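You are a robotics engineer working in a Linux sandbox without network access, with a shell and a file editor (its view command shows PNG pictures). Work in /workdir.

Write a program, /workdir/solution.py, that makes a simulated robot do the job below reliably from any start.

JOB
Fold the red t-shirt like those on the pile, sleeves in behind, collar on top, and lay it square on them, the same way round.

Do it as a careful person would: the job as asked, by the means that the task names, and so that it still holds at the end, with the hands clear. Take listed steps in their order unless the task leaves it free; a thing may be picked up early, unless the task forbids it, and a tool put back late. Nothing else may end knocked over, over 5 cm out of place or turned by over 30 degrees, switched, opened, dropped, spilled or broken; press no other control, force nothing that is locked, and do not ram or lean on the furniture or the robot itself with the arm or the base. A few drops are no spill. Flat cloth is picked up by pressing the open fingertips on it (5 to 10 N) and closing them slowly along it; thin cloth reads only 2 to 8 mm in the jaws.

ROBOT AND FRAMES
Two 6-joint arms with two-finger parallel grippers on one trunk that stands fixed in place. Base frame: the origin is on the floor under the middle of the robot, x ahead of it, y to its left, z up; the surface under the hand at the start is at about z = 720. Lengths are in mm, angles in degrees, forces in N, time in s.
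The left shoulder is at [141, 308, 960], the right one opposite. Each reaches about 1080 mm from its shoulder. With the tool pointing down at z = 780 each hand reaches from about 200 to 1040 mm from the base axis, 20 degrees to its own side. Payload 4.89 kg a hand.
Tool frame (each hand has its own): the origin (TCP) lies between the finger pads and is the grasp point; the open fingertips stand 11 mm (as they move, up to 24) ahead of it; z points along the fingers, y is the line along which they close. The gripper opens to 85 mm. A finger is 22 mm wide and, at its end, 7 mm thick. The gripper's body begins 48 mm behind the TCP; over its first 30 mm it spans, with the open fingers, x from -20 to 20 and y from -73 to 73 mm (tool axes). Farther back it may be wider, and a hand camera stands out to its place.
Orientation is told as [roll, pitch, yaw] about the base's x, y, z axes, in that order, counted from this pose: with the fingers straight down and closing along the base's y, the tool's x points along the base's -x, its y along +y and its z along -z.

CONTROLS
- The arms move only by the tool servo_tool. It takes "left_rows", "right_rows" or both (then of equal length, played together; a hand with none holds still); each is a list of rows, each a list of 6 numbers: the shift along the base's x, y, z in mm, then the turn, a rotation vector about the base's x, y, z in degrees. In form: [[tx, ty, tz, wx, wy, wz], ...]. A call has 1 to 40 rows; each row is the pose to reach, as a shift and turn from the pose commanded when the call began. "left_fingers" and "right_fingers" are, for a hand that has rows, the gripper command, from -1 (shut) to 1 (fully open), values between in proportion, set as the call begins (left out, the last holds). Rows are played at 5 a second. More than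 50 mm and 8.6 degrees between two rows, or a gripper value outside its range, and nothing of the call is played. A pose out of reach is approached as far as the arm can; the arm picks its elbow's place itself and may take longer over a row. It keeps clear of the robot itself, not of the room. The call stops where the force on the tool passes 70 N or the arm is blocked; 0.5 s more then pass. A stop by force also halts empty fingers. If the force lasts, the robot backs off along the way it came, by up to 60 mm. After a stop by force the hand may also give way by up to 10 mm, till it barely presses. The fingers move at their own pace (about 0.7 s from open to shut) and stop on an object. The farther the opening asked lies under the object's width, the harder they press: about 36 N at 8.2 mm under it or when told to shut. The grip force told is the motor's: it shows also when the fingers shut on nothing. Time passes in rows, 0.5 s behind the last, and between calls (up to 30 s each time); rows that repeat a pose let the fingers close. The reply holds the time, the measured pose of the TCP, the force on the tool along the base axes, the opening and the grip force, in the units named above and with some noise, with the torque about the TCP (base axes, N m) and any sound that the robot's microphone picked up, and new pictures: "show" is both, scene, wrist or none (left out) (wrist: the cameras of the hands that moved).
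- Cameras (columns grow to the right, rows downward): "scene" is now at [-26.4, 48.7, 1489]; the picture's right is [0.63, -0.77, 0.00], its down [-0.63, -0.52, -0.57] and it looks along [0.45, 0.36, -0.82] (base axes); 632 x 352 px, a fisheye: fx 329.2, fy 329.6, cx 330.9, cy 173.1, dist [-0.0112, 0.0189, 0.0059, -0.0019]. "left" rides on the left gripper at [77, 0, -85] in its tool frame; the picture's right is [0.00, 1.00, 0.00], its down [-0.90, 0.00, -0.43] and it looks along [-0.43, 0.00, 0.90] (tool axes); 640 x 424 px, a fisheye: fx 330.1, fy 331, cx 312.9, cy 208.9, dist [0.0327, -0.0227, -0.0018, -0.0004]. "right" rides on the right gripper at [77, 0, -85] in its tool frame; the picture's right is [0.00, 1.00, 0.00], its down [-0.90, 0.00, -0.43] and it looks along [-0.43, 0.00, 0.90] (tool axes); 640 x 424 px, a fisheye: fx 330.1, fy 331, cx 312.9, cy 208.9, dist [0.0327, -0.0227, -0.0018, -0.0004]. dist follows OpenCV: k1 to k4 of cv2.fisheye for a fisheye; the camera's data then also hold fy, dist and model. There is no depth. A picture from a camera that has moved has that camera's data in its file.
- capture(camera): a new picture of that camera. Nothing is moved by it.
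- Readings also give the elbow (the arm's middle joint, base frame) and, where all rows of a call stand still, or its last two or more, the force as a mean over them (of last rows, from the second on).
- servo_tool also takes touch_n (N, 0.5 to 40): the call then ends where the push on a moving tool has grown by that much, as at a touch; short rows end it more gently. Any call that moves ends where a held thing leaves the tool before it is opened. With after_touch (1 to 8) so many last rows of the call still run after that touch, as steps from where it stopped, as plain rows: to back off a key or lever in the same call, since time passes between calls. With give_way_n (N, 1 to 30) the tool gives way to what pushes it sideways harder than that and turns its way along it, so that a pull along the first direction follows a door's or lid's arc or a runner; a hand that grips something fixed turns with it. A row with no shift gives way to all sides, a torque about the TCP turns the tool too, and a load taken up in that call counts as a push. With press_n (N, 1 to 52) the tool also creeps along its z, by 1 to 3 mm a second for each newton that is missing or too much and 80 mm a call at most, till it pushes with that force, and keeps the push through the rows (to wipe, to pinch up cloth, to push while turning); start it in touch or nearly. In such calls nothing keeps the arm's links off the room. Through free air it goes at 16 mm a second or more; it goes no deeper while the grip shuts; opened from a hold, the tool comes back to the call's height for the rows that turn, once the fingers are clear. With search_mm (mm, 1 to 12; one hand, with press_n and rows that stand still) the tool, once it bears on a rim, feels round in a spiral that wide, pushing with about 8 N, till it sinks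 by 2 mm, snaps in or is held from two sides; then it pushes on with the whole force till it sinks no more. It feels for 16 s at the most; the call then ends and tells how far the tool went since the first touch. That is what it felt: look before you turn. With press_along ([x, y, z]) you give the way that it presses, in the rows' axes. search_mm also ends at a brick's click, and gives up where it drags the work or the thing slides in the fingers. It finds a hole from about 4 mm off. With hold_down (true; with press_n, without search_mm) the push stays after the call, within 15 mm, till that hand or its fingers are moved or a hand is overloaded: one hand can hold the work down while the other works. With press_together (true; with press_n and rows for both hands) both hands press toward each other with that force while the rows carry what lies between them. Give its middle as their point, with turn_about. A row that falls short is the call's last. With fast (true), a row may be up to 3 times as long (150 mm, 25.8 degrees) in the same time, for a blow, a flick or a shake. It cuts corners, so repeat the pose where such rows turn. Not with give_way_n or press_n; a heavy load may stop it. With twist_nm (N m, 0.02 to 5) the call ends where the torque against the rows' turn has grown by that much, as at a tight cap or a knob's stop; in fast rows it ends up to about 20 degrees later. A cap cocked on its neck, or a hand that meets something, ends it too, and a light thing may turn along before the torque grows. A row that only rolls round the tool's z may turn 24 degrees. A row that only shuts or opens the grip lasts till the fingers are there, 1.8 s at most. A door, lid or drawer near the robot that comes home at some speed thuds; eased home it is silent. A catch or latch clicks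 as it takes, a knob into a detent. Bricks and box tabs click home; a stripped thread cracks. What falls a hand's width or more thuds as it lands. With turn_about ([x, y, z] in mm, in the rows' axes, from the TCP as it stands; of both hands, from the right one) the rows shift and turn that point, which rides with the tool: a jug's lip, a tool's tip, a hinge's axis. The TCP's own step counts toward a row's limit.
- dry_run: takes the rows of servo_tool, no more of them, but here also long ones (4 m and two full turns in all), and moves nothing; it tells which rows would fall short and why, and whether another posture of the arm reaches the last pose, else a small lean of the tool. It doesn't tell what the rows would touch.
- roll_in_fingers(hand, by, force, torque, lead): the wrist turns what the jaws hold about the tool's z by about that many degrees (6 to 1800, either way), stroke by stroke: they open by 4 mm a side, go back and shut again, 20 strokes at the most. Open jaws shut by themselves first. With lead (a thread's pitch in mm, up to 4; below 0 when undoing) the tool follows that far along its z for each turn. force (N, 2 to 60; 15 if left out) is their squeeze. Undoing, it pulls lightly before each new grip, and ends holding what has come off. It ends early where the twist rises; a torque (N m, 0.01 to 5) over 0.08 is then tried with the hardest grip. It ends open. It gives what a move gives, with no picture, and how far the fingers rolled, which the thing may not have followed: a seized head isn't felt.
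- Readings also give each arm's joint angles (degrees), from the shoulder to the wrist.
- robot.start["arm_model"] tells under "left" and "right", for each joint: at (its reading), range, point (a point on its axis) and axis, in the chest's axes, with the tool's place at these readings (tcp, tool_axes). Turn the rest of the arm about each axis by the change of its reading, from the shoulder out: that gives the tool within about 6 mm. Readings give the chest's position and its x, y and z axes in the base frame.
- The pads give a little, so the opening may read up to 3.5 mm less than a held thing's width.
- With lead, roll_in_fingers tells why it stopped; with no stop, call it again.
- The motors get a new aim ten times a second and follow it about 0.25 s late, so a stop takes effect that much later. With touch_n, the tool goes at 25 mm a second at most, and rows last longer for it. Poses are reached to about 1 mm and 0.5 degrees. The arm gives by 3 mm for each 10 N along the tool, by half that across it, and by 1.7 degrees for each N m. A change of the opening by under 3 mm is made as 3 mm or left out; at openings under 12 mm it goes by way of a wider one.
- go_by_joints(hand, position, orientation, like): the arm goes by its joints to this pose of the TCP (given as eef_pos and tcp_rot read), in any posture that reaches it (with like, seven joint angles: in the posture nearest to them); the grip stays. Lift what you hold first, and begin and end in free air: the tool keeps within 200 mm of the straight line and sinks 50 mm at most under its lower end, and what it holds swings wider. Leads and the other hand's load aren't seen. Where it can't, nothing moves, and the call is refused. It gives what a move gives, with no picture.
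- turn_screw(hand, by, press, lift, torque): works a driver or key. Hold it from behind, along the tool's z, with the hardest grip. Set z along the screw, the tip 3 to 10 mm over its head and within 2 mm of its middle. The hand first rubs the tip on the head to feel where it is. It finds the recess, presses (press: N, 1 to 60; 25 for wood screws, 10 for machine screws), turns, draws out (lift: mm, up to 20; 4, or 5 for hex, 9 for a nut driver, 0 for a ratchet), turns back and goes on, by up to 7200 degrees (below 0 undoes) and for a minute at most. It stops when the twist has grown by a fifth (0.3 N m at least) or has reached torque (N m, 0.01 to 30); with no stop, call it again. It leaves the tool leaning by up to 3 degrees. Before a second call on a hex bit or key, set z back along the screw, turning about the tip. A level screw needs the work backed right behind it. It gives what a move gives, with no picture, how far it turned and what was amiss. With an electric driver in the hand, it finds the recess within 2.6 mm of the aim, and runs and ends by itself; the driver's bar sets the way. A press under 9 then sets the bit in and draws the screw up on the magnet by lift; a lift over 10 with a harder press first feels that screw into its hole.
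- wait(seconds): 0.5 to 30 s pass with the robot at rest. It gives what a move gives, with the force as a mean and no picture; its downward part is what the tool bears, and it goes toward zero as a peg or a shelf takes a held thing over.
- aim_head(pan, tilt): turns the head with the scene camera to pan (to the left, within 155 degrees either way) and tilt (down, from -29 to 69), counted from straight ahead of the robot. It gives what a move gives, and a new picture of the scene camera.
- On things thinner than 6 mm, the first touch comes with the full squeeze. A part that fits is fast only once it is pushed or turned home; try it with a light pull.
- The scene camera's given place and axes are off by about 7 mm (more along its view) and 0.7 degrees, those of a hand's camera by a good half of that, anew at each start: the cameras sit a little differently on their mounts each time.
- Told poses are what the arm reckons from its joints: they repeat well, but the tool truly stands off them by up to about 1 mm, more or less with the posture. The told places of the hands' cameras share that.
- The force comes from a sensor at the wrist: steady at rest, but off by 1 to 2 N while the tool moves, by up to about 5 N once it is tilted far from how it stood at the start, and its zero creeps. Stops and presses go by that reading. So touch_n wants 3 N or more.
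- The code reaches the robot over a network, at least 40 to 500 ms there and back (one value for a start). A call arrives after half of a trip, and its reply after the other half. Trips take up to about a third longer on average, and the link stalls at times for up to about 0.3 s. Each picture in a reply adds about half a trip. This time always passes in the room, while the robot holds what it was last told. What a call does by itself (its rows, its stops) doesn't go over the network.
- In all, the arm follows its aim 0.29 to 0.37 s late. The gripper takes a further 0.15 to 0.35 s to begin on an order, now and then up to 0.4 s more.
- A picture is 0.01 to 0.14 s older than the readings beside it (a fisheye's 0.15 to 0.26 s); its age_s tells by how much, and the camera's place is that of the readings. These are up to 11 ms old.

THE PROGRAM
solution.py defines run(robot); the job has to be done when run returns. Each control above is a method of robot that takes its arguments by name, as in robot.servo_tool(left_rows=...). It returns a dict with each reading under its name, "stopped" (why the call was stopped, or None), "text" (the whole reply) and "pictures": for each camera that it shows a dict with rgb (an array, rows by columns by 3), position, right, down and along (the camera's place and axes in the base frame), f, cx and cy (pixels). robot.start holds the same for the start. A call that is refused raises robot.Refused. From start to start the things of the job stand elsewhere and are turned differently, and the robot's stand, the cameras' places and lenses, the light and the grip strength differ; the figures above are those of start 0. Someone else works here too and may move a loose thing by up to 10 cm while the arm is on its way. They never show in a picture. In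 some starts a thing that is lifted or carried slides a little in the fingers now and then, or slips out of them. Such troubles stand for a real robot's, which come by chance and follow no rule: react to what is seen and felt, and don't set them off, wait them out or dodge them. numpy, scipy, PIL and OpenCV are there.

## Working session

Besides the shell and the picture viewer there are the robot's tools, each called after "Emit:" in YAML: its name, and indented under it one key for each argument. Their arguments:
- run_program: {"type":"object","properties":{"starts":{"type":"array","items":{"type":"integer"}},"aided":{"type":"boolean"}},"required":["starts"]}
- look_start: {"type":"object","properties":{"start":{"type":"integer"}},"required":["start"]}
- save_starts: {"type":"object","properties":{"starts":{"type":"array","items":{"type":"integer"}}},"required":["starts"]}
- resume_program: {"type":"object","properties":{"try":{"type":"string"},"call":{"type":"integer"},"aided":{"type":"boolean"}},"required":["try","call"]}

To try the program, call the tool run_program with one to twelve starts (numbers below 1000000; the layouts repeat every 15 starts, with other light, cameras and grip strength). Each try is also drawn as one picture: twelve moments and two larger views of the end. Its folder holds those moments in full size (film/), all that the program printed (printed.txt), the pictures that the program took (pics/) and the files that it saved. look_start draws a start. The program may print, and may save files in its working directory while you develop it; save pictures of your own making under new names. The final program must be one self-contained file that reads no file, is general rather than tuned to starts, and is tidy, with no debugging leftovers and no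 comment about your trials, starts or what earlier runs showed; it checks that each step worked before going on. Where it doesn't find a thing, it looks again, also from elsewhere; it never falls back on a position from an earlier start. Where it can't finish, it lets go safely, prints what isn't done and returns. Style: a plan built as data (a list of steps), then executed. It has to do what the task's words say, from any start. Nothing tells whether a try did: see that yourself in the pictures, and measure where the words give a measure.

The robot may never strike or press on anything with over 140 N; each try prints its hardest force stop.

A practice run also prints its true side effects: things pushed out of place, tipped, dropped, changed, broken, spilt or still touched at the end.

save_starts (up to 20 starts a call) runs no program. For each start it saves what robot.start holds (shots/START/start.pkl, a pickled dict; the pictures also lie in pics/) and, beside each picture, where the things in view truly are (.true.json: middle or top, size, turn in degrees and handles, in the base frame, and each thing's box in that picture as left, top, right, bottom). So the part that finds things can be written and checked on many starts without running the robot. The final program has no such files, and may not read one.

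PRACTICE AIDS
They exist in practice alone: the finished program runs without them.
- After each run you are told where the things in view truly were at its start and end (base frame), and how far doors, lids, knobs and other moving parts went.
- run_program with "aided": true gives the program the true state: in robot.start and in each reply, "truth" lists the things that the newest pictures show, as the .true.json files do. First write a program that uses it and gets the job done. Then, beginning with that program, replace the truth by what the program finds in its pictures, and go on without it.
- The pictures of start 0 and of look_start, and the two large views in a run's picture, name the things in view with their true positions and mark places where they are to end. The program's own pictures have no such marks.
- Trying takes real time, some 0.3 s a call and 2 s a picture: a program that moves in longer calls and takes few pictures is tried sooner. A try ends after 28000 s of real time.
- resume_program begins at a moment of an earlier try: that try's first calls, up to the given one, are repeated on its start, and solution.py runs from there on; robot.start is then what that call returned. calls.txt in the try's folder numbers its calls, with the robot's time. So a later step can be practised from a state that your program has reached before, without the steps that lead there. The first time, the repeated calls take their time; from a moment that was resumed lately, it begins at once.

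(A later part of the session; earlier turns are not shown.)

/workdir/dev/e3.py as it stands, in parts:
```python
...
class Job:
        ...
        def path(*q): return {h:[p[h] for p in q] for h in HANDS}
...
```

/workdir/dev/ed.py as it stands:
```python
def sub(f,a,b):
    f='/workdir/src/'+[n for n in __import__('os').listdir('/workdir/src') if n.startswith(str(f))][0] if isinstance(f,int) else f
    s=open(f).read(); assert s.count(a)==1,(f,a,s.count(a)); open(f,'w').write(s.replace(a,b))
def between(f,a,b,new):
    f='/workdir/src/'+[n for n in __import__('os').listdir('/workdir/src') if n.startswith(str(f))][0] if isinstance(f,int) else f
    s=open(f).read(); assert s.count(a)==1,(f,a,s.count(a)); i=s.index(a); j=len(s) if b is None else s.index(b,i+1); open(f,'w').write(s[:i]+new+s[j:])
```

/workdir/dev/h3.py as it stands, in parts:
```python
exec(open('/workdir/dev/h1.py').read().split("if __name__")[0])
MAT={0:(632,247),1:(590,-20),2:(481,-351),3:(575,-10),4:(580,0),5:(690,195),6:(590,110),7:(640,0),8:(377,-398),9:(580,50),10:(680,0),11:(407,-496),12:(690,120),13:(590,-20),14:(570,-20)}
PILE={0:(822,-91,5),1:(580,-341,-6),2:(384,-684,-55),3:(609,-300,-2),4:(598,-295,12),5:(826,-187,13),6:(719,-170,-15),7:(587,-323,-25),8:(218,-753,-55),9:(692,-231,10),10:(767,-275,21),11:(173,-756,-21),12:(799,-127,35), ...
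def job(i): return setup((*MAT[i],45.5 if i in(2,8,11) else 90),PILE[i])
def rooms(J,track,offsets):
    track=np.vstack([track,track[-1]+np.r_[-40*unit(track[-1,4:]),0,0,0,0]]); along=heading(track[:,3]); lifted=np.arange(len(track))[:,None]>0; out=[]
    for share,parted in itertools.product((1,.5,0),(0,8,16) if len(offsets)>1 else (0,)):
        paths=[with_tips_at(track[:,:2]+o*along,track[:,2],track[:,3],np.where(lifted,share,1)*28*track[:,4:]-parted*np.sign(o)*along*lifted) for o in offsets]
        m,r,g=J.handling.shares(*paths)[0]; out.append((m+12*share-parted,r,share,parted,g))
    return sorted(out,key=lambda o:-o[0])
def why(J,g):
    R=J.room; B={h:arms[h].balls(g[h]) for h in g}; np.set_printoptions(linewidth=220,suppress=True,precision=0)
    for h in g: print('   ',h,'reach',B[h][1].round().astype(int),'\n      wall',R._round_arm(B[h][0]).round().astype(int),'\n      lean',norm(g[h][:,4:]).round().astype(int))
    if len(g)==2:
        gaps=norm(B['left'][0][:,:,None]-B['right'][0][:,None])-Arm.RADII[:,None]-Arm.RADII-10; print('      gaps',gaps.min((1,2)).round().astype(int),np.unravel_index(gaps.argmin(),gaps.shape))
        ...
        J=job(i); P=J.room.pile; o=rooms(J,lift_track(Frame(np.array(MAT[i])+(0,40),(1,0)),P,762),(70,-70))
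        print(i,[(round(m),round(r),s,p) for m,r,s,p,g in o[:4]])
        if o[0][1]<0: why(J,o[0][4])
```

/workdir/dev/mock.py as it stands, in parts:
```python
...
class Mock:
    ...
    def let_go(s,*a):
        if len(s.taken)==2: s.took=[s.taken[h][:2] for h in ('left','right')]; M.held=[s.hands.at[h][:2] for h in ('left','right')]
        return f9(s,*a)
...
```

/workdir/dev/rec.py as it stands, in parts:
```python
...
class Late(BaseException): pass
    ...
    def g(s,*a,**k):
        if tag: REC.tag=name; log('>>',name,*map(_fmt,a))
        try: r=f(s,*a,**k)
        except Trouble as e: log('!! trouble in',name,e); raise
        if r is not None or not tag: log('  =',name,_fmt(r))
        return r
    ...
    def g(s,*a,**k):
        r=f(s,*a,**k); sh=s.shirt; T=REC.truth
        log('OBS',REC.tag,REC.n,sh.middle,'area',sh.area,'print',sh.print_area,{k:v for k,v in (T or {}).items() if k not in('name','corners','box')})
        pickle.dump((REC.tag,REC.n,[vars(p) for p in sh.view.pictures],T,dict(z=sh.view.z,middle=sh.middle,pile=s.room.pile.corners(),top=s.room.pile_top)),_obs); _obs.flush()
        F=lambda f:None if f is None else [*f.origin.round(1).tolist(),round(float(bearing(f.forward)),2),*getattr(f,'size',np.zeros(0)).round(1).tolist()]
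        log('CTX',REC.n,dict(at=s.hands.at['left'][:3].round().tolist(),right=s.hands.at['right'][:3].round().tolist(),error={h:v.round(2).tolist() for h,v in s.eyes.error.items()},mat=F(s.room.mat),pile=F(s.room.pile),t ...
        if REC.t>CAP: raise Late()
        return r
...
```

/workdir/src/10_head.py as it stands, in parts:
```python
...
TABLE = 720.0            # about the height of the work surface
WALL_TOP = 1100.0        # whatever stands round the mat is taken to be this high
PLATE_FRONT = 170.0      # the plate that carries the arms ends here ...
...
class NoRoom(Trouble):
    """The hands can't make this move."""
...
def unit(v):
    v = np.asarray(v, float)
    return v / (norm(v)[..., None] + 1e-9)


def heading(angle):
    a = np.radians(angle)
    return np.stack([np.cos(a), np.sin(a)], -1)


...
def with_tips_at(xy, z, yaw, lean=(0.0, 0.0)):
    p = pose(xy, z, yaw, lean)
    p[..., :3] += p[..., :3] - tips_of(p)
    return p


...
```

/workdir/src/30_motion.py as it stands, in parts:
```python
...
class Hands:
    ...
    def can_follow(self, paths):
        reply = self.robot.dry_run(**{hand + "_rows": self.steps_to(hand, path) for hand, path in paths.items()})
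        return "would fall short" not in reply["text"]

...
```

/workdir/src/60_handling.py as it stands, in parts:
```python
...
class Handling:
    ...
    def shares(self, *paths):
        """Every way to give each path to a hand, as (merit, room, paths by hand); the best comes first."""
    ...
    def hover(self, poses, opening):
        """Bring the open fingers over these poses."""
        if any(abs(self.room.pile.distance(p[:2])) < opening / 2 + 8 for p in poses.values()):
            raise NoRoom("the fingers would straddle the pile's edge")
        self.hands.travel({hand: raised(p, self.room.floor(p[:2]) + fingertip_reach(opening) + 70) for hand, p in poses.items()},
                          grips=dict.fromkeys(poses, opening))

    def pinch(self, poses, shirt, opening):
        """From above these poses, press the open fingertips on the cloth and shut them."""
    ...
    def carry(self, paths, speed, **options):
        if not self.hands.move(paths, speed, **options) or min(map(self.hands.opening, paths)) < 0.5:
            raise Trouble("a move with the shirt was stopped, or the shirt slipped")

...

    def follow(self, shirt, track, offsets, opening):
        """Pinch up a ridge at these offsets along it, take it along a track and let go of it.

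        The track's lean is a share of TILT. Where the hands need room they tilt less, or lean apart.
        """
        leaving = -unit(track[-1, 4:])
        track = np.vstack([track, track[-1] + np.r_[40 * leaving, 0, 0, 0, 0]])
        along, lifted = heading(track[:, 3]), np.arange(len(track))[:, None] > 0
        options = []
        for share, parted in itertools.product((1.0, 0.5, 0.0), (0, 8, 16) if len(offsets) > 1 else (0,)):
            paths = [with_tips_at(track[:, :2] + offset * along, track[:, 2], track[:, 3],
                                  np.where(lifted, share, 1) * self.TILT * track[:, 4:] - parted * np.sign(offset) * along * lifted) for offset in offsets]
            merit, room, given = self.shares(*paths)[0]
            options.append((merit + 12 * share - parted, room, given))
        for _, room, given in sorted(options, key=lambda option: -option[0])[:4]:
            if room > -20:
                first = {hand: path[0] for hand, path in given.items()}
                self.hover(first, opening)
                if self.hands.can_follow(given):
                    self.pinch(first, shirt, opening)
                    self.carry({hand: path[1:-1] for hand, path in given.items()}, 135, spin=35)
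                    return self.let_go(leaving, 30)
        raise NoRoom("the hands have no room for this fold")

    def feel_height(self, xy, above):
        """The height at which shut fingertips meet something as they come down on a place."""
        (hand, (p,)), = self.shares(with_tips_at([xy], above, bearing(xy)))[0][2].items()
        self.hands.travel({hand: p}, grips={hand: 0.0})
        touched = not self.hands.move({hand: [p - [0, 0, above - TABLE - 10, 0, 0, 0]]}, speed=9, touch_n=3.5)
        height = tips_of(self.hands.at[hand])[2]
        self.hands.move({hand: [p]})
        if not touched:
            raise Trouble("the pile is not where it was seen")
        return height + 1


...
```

View /workdir/view/a.png

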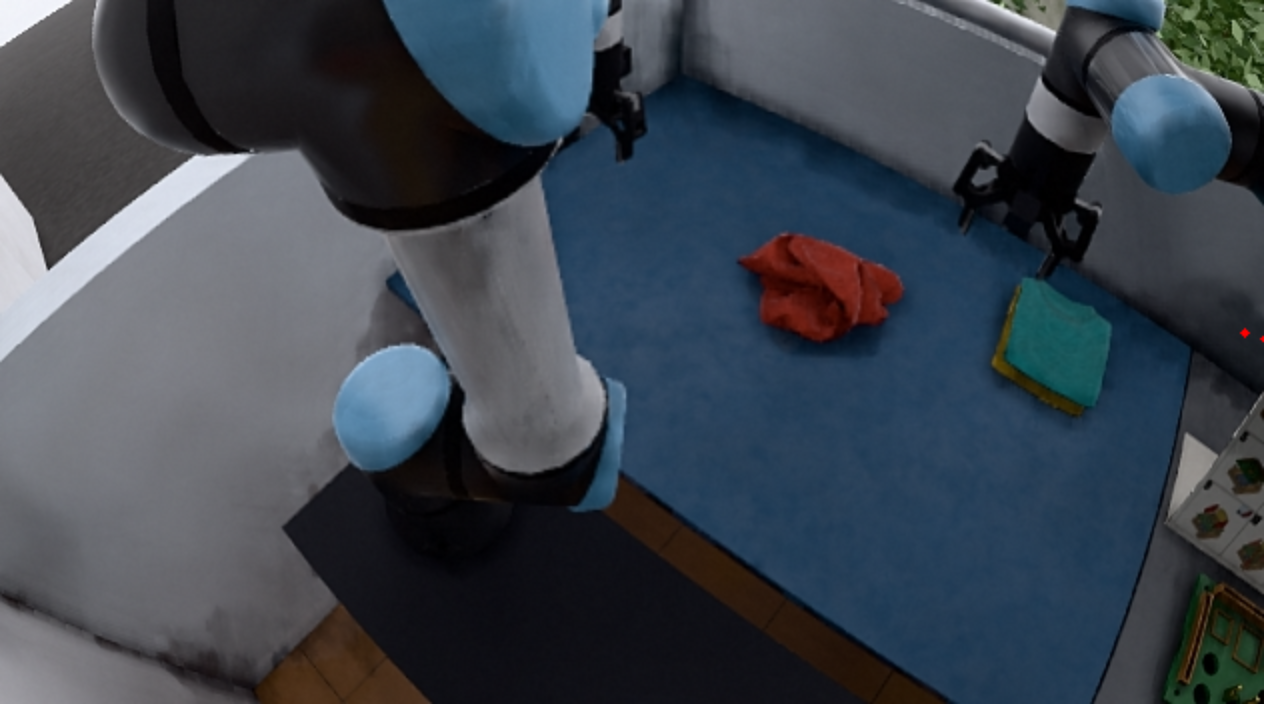

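```bash
cd /workdir && python3 - <<'E'
import sys; sys.path.insert(0,'dev')
from ed import *
sub(10,"WALL_TOP = 1100.0 ","WALL_TOP = 1060.0 ")
between(60,"    def follow(self","    def feel_height(",'''    def ways_along(self, track, offsets):
        """The hands' paths for holding a ridge at these offsets along it, with their room; the best come first.

        The track's lean is a share of TILT. Where the hands need room they tilt less, lean apart or lean to one side.
        """
        along, lifted = heading(track[:, 3]), np.arange(len(track))[:, None] > 0
        aside = along * np.interp(np.arange(len(track)), (0, len(track) / 2), (0, 1))[:, None]
        options = []
        for sway in (0, 12, -12, 24, -24):
            for share, parted in itertools.product((1.0, 0.5, 0.0), (0, 8, 16) if len(offsets) > 1 else (0,)):
                lean = np.where(lifted, share, 1) * self.TILT * track[:, 4:] + sway * aside
                merit, room, given = self.shares(*(with_tips_at(track[:, :2] + offset * along, track[:, 2], track[:, 3],
                                                                lean - parted * np.sign(offset) * along * lifted)
                                                   for offset in offsets))[0]
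                options.append((merit + 12 * share - parted - abs(sway) / 2, room, given))
            if not -120 < max(room for _, room, _ in options) < 5:
                break
        return [option[1:] for option in sorted(options, key=lambda option: -option[0])]

    def follow(self, shirt, track, offsets, opening):
        """Pinch up a ridge at these offsets along it, take it along a track and let go of it."""
        leaving = -unit(track[-1, 4:])
        track = np.vstack([track, track[-1] + np.r_[40 * leaving, 0, 0, 0, 0]])
        for room, given in self.ways_along(track, offsets)[:4]:
            if room > -15:
                first = {hand: path[0] for hand, path in given.items()}
                self.hover(first, opening)
                if self.hands.can_follow(given):
                    self.pinch(first, shirt, opening)
                    self.carry({hand: path[1:-1] for hand, path in given.items()}, 135, spin=35)
                    return self.let_go(leaving, 30)
        raise NoRoom("the hands have no room for this fold")

''')
between('dev/h3.py',"def rooms(","def why(","""def rooms(J,track,offsets):
    return J.handling.ways_along(np.vstack([track,track[-1]+np.r_[-40*unit(track[-1,4:]),0,0,0,0]]),offsets)
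""")
sub('dev/h3.py',"print(i,[(round(m),round(r),s,p) for m,r,s,p,g in o[:4]])\n        if o[0][1]<0: why(J,o[0][4])","print(i,len(o),[(round(r),g['right'][-1,4:].round().tolist()) for r,g in o[:4]])\n        if o[0][0]<3: why(J,o[0][1])")
sub('dev/h3.py',"6:(590,110),7:(640,0),8:(377,-398),9:(580,50)","6:(596,95),7:(641,41),8:(377,-398),9:(645,-9)")
sub('dev/h3.py',"12:(690,120)","12:(684,88)")
E
time python3 dev/h3.py 0 5 10 12 13 14 1 7; grep -h "= mat\|mat':" runs/005_start{5,10}/log.txt | head -3 | cut -c1-200
```

```text
0 45 [(5, [2.0, -24.0]), (1, [16.0, -23.0]), (-3, [30.0, -21.0]), (-2, [1.0, -16.0])]
5 45 [(-12, [5.0, -23.0]), (-24, [19.0, -20.0]), (-34, [33.0, -17.0]), (-37, [4.0, -16.0])]
    left reach [204 197 127  44  30  25  16  18  22  14  18  23  23  18  26  15  39  61  83 104 124 150] 
      wall [188 267 203 140 130 120 110 105 104 100 100 100 117 134 155 172 198 225 251 260 254 245] 
      lean [ 0  2  4  7 11 16 22 31 46 44 46 48 40 33 30 24 24 24 24 24 24 24]
    right reach [ 52  30  18  14  28  29  25  18  24  23  23  25  22  17  30  42  73 104 132 132 132 132] 
      wall [173 161 147 132  94  64  53  47  39  36  33  21  24  25  23  21  16  11   5   1  -4 -12] 
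      lean [ 0  7 18 33 33 30 28 27 30 31 33 34 29 25 24 24 24 24 24 24 24 24]
      gaps [36 53 72 95 91 81 72 71 75 69 67 65 61 50 44 30 30 30 30 30 30 30] (np.int64(17), np.int64(5), np.int64(6))
10 9 [(8, [13.0, 5.0]), (12, [0.0, 0.0]), (-6, [26.0, 10.0]), (-4, [-3.0, 7.0])]
12 9 [(8, [11.0, 8.0]), (13, [0.0, 0.0]), (13, [-5.0, 7.0]), (-18, [23.0, 16.0])]
13 9 [(7, [-3.0, 7.0]), (1, [0.0, 0.0]), (-3, [10.0, 13.0]), (-7, [22.0, 19.0])]
14 27 [(11, [14.0, 4.0]), (11, [2.0, -3.0]), (4, [7.0, -10.0]), (4, [-4.0, 7.0])]
1 9 [(13, [14.0, -1.0]), (14, [0.0, 0.0]), (5, [15.0, 6.0]), (2, [1.0, 8.0])]
7 27 [(13, [20.0, -23.0]), (13, [8.0, -17.0]), (13, [-5.0, -11.0]), (5, [11.0, -10.0])]
real	0m12.393s
user	0m12.063s
sys	0m0.061s
```

```bash
cd /workdir && ls src dev && wc -l src/* && cat src/10_head* src/20_arm* src/30_motion*
```

```text
dev:
base.py
build.py
c1.py
cam.py
e1.py
e2.py
e3.py
ed.py
fin.py
fit1.py
fit2.py
fit3.py
full.py
g1.py
h1.py
h2.py
h3.py
m1.py
m2.py
m3.py
mock.py
mockall.sh
mont.py
obs.py
p1.py
p2.py
p3.py
p4.py
p5.py
pp.py
q1.py
q2.py
r1.py
rec.py
seq.py
sheet.py
shots.py
sm.py
sv.py
t1.py
tv.py
v1.py
v2.py
v3.py
v4.py
x1.py
x2.py
x3.py
x4.py
y1.py
y2.py
z1.py
z2.py

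src:
10_head.py
20_arm.py
30_motion.py
40_vision.py
45_shapes.py
50_eyes.py
60_handling.py
70_job.py
  118 src/10_head.py
  145 src/20_arm.py
  107 src/30_motion.py
  127 src/40_vision.py
  205 src/45_shapes.py
  195 src/50_eyes.py
  288 src/60_handling.py
  313 src/70_job.py
 1498 total
"""Fold a crumpled red t-shirt and lay it square on the pile of folded ones.

Lengths are in mm and angles in degrees, in the robot's base frame. A hand's pose is
[x, y, z, yaw, lean x, lean y]: the lean is how far, and which way, the fingers point off the vertical.
"""
import collections
import contextlib
import itertools

import cv2
import numpy as np
from scipy import ndimage, optimize
from scipy.spatial import cKDTree
from scipy.spatial.transform import Rotation

HANDS = ("left", "right")
TABLE = 720.0            # about the height of the work surface
WALL_TOP = 1060.0        # whatever stands round the mat is taken to be this high
PLATE_FRONT = 170.0      # the plate that carries the arms ends here ...
PLATE_SIDE = 580.0       # ... and here,
PLATE_TOP = 800.0        # and is this high
LOOK_Z = 1220.0          # the hands look down from this height
HOVER_Z = 850.0          # and travel no lower than this
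OPEN = 85.0


class Trouble(Exception):
    """A step did not work out."""


class Missed(Trouble):
    """The shirt was not picked up, so the step can be begun again."""


class NoRoom(Trouble):
    """The hands can't make this move."""


def other(hand):
    return HANDS[hand == "left"]


# ---------------------------------------------------------------- geometry

def norm(v):
    return np.linalg.norm(v, axis=-1)


def unit(v):
    v = np.asarray(v, float)
    return v / (norm(v)[..., None] + 1e-9)


def heading(angle):
    a = np.radians(angle)
    return np.stack([np.cos(a), np.sin(a)], -1)


def bearing(v):
    v = np.asarray(v)
    return np.degrees(np.arctan2(v[..., 1], v[..., 0]))


def left_of(v):
    v = np.asarray(v)
    return np.stack([-v[..., 1], v[..., 0]], -1)


def dot(a, b):
    return (np.asarray(a) * b).sum(-1)


def wrap(angle, period=360.0):
    return (angle + period / 2) % period - period / 2


def pose(xy, z, yaw, lean=(0.0, 0.0)):
    """A pose, or an array of them if any argument is an array."""
    xy, lean = np.asarray(xy, float), np.asarray(lean, float)
    return np.stack(np.broadcast_arrays(xy[..., 0], xy[..., 1], z, yaw, lean[..., 0], lean[..., 1]), -1)


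def raised(p, z):
    return pose(p[..., :2], z, p[..., 3], p[..., 4:])


def tool_axes(p):
    """The tool's x, y and z at a pose, as the columns of a matrix."""
    q = np.reshape(p, (-1, 6))
    lean = Rotation.from_rotvec(np.c_[q[:, 5], -q[:, 4], np.zeros(len(q))], degrees=True)
    turn = lean * Rotation.from_euler("z", q[:, 3:4], degrees=True)
    return (turn.as_matrix() * [-1, 1, -1]).reshape(np.shape(p)[:-1] + (3, 3))


def tips_of(p):
    """Where the shut fingertips are at a pose."""
    return p[..., :3] + fingertip_reach(0.0) * tool_axes(p)[..., 2]


def with_tips_at(xy, z, yaw, lean=(0.0, 0.0)):
    p = pose(xy, z, yaw, lean)
    p[..., :3] += p[..., :3] - tips_of(p)
    return p


def pose_from_reading(position, angles, yaw_near):
    turn = Rotation.from_euler("xyz", angles, degrees=True)
    down = turn.apply([0, 0, -1])
    lean = unit(down[:2]) * np.degrees(np.arccos(np.clip(-down[2], -1, 1)))
    upright = Rotation.from_rotvec([lean[1], -lean[0], 0], degrees=True).inv() * turn
    yaw = bearing(upright.apply([1, 0, 0]))
    return pose(position[:2], position[2], yaw_near + wrap(yaw - yaw_near), lean)


def fingertip_reach(opening):
    """How far the fingertips stand ahead of the TCP."""
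    return 24.0 - 13.0 * (opening / OPEN) ** 2


# ---------------------------------------------------------------- arms

class Arm:
    """Where an arm's parts are for a given hand pose, in the elbow-up posture."""

    HAND_BALLS = np.array([[0, 0, 0, 22], [0, 38, -55, 32], [0, -38, -55, 32], [0, 0, -110, 45],
                           [77, 0, -95, 35], [0, 0, -175, 42], [0, 0, -252, 47]], float)
    RADII = np.r_[HAND_BALLS[:, 3], 50, 62, 66, 66, 66, 85, 85, 85, 85, 93]

    def __init__(self, model, chest):
        at = np.array(model["point"], float)
        self.base = at[0] + chest
        self.side = np.sign(at[0, 1])
        axis = np.array(model["axis"][1], float)
        self.offset = abs((at[5] - at[0]) @ axis)
        in_plane = at - np.outer(at @ axis, axis)
        self.upper, self.fore = norm(in_plane[3] - in_plane[1]), norm(in_plane[4] - in_plane[3])
        self.wrist = norm(at[6] - at[5]) / np.sqrt(2)
        self.tool = self.wrist + norm(np.array(model["tcp"]) - at[6])

    def azimuth(self, xy):
        """The direction of the arm's plane with the wrist over this place."""
        v = np.asarray(xy) - self.base[:2]
        return bearing(v) + self.side * np.degrees(np.arcsin(self.offset / np.maximum(norm(v), self.offset)))

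    def balls(self, p):
        """The middles of balls that cover hand and arm, and the room left before the arm's limits."""
        axes = tool_axes(p)
        hand = p[..., None, :3] + self.HAND_BALLS[:, :3] @ np.swapaxes(axes, -1, -2)
        along = axes[..., 2]
        knuckle = p[..., :3] - self.tool * along
        azimuth = self.azimuth(knuckle[..., :2])
        flat = np.zeros(azimuth.shape + (1,))
        out = np.concatenate([heading(azimuth), flat], -1)
        across = np.concatenate([heading(azimuth + 90), flat], -1)
        link = unit(np.cross(along, across))
        inner = knuckle - self.wrist * link
        outer = inner + self.side * self.offset * across
        u, h = dot(outer - self.base, out), outer[..., 2] - self.base[2]
        span = np.hypot(u, h)
        rise = np.arctan2(h, u) + np.arccos(np.clip((self.upper ** 2 + span ** 2 - self.fore ** 2)
                                                    / (2 * self.upper * span + 1e-9), -1, 1))
        elbow = self.base + self.upper * (out * np.cos(rise)[..., None] + np.sin(rise)[..., None] * [0, 0, 1])
        beside = -self.side * self.offset * across
        arm = np.stack([inner, outer] + [outer + (elbow - outer) * s for s in (0.25, 0.5, 0.75, 1.0)]
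                       + [self.base + beside + (elbow - self.base) * s for s in (1.0, 0.67, 0.33, 0.0)], -2)
        roll = np.degrees(np.arctan2(dot(np.cross(link, axes[..., 0]), along), -dot(link, axes[..., 0])))
        rough = p[..., 3] - azimuth
        roll = rough + wrap(roll - rough)
        room = np.minimum.reduce([self.upper + self.fore - 15 - span, span - 150, u - 90, 3 * (168 - abs(roll)),
                                  3 * (68 - np.degrees(np.arcsin(np.minimum(abs(dot(along, across)), 1))))])
        return np.concatenate([hand, arm], -2), room

    def leaning_to_reach(self, p):
        """The pose with the hand leaning about its fingertips as far as it takes to bring it within reach."""
        p = np.array(p, float)
        outward, tips = unit(p[..., :2] - self.base[:2]), tips_of(p)
        for _ in range(18):
            _, room = self.balls(p)
            short = (room < 12) & (norm(p[..., :2] - self.base[:2]) > 450) & (norm(p[..., 4:]) < 60)
            if not short.any():
                break
            p[..., 4:] += 4 * outward * short[..., None]
            p[..., :3] += tips - tips_of(p)
        return p


class Room:
    """The mat, what stands round it and the pile on it: how much room they leave for hands and cloth."""

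    def __init__(self, arms):
        self.arms = arms
        self.normals, self.limits = np.zeros((0, 2)), np.zeros(0)
        self.middle = np.array([600.0, 0.0])
        self.mat = self.pile = None
        self.pile_top = TABLE

    def set_mat(self, mat):
        self.mat, self.middle, corners = mat, mat.origin, mat.corners()
        self.normals = unit((corners + np.roll(corners, 1, 0)) / 2 - self.middle)
        self.limits = dot(self.normals, corners)

    def on_mat(self, xy):
        """How far a place lies inside the part of the mat that is in front of the robot."""
        plate = np.maximum(xy[..., 0] - PLATE_FRONT, abs(xy[..., 1]) - PLATE_SIDE)
        return np.minimum((self.limits - xy @ self.normals.T).min(-1), plate)

    def for_cloth(self, xy):
        """The distance from a place to the nearest thing that cloth should not lie on."""
        return np.minimum(self.on_mat(xy), self.pile.distance(xy) - 25)

    def floor(self, xy):
        """The highest thing that open fingers may meet at this place."""
        return self.pile_top if self.pile is not None and self.pile.distance(xy) < 65 else TABLE

    def rest_pose(self, hand, aside=0.0):
        arm = self.arms[hand]
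        azimuth = bearing(self.middle - arm.base[:2]) + 45 * arm.side + aside
        return pose(arm.base[:2] + 430 * heading(azimuth), LOOK_Z, azimuth)

    def _round_arm(self, balls):
        walls = self.limits > 0
        above = balls[..., 2] - WALL_TOP
        inside = (self.limits[walls] - balls[..., :2] @ self.normals[walls].T).min(-1, initial=1e3)
        plate = np.maximum.reduce([balls[..., 0] - PLATE_FRONT, abs(balls[..., 1]) - PLATE_SIDE,
                                   balls[..., 2] - PLATE_TOP])
        margins = np.r_[np.zeros(7), np.full(5, 12)]
        room = ((np.minimum(np.maximum(inside, above), plate) - Arm.RADII)[..., :12] - margins).min(-1)
        table = (balls[..., 1:, 2] - Arm.RADII[1:]).min(-1) - TABLE
        return np.minimum(room, 4 * table)

    def for_hands(self, poses):
        """The least room that the hands' poses leave, to the arms' limits, the walls and each other. A hand with none rests."""
        (left, left_reach), (right, right_reach) = (self.arms[hand].balls(poses.get(hand, self.rest_pose(hand))) for hand in HANDS)
        gaps = norm(left[..., :, None, :] - right[..., None, :, :]) - Arm.RADII[:, None] - Arm.RADII
        return np.min(np.broadcast_arrays(left_reach, right_reach, self._round_arm(left), self._round_arm(right),
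                                          gaps.min((-1, -2)) - 10), 0)

    def for_two(self, places, z, period=180):
        """The room for two hands over two places, turned along the line between them, for both ways to share them."""
        rooms = []
        for hands in (HANDS, HANDS[::-1]):
            poses = {}
            for hand, xy, facing in zip(hands, places, places[::-1]):
                azimuth = self.arms[hand].azimuth(xy)
                poses[hand] = pose(xy, z, azimuth + wrap(bearing(facing - xy) - azimuth, period))
                if z > HOVER_Z:
                    poses[hand] = self.arms[hand].leaning_to_reach(poses[hand])
            rooms.append(self.for_hands(poses))
        return np.array(rooms)

    def for_lift(self, stations):
        """Like for_two, for hands close together across a folded shirt, through stations of (frame, how far along, height)."""
        return np.min(np.broadcast_arrays(*(self.for_two([frame.at(along, 68), frame.at(along, -68)], z, 360)
                                            for frame, along, z in stations)), 0)

    def places(self, step=40.0, turn=15.0):
        """Places on the free part of the mat, each with every direction."""
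        ticks = np.arange(-640.0, 641.0, step)
        xy = self.middle + np.stack(np.meshgrid(ticks, ticks), -1).reshape(-1, 2)
        xy = xy[self.for_cloth(xy) > 100]
        angles = np.arange(-180.0, 180.0, turn)
        return np.repeat(xy, len(angles), 0), np.tile(angles, len(xy))


# ---------------------------------------------------------------- motion

class Hands:
    """Moves the two hands through poses and keeps their latest readings."""

    def __init__(self, robot):
        self.robot, self.reading = robot, robot.start
        chest = np.array(robot.start["chest position"], float)
        self.arms = {hand: Arm(robot.start["arm_model"][hand], chest) for hand in HANDS}
        self.room = Room(self.arms)
        self.at = {hand: self.measured(hand) for hand in HANDS}

    def measured(self, hand):
        joints = self.reading[hand + "_joint angles"]
        return pose_from_reading(self.reading[hand + "_eef_pos"], self.reading[hand + "_tcp_rot"],
                                 self.arms[hand].side * (joints[6] - joints[0]))

    def opening(self, hand):
        return self.reading[hand + "_gripper_width"]

    def rows(self, paths, speed, spin=42.0):
        """Poses at five a second along the paths, which have equally many waypoints."""
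        ways = {hand: np.vstack([self.at[hand], path]) for hand, path in paths.items()}
        legs = np.stack([np.diff(way, axis=0) for way in ways.values()])
        turns = np.hypot(legs[..., 3], norm(legs[..., 4:]))
        times = np.maximum(norm(legs[..., :3]) / speed, turns / spin).max(0) * 5
        times = np.r_[0, np.cumsum(np.where(times < 0.01, 1.0, times))]
        ticks = np.linspace(0, times[-1], int(np.ceil(times[-1] - 1e-6)) + 1)[1:]
        return {hand: np.stack([np.interp(ticks, times, part) for part in way.T], -1) for hand, way in ways.items()}

    def steps_to(self, hand, poses):
        """Poses as the shifts and turns that lead to them from where the hand is."""
        origin = self.at[hand]
        turn = Rotation.from_matrix(tool_axes(poses) @ tool_axes(origin).T).as_rotvec(degrees=True)
        return np.c_[poses[:, :3] - origin[:3], turn].round(3).tolist()

    def can_follow(self, paths):
        reply = self.robot.dry_run(**{hand + "_rows": self.steps_to(hand, path) for hand, path in paths.items()})
        return "would fall short" not in reply["text"]

    def move(self, paths, speed=240.0, spin=42.0, grips=None, **options):
        """Move along waypoints. Tells whether the move went to its end."""
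        return self.play(self.rows(paths, speed, spin), grips, **options)

    def play(self, rows, grips=None, **options):
        count, first = len(next(iter(rows.values()))), 0
        while first < count:
            turned = np.max([abs(way[first:first + 40, 3] - self.at[hand][3]) for hand, way in rows.items()], 0)
            last = first + int(np.sum(np.maximum.accumulate(turned) < 160))
            call = dict(options)
            for hand, way in rows.items():
                call[hand + "_rows"] = self.steps_to(hand, way[first:last])
            for hand, opening in (grips or {}).items():
                call[hand + "_fingers"] = 2 * opening / OPEN - 1
            self.reading, grips = self.robot.servo_tool(**call), None
            astray = False
            for hand, way in rows.items():
                off = self.measured(hand) - way[last - 1]
                lost = norm(off[:3]) > 15 or norm(off[3:]) > 5
                pressed = "press_n" in options
                self.at[hand] = self.measured(hand) if lost or pressed or self.reading["stopped"] else way[last - 1]
                astray |= lost and not pressed
            if astray or self.reading["stopped"]:
                return False
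            first = last
        return True

    def grip(self, grips, **options):
        self.move({hand: [self.at[hand]] for hand in grips}, grips=grips, **options)

    def swing(self, hand, start, goal, floor):
        """Waypoints from one pose to another: up to the floor, round the arm's base and down."""
        arm = self.arms[hand]
        ends = [raised(p, max(p[2], floor)) for p in (start, goal)]
        share = np.linspace(0, 1, 7)
        way = ends[0] + np.outer(share, ends[1] - ends[0])
        radial = np.array([p[:2] - arm.base[:2] for p in ends])
        way[:, :2] = arm.base[:2] + (np.interp(share, (0, 1), norm(radial))[:, None]
                                     * heading(np.interp(share, (0, 1), bearing(radial))))
        way[1:-1] = arm.leaning_to_reach(way[1:-1])
        return np.vstack([way, goal])

    def travel(self, goals, grips=None):
        """Bring empty hands to poses, by the first of several routes that keeps them clear. A hand with none rests."""
        rest = {hand: self.room.rest_pose(hand) for hand in HANDS}
        goals = {**rest, **goals}
        routes = [[goals], *([{hand: goals[hand]} for hand in order] for order in (HANDS, HANDS[::-1])),
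                  *([{b: rest[b]}, {a: goals[a]}, {b: goals[b]}] for a, b in (HANDS, HANDS[::-1])), [rest, goals]]
        best = None
        for route, floor in itertools.product(routes, (HOVER_Z, 1000.0)):
            at, legs, room = dict(self.at), [], np.inf
            for stage in route:
                legs.append({hand: self.swing(hand, at[hand], goal, floor) for hand, goal in stage.items()})
                room = min(room, self.room.for_hands({**at, **legs[-1]})[:-1].min())
                at.update(stage)
            if best is None or room > best[0] + 3:
                best = room, legs
            if room > 5:
                break
        if best[0] < min(self.room.for_hands(self.at), 0) - 25:
            raise NoRoom("the hands have no clear way there")
        for leg in best[1]:
            opening = {hand: width for hand, width in (grips or {}).items() if hand in leg}
            if not self.move(leg, speed=400, spin=80, grips=opening, fast=True):
                raise Trouble("an arm did not get where it was sent")
```

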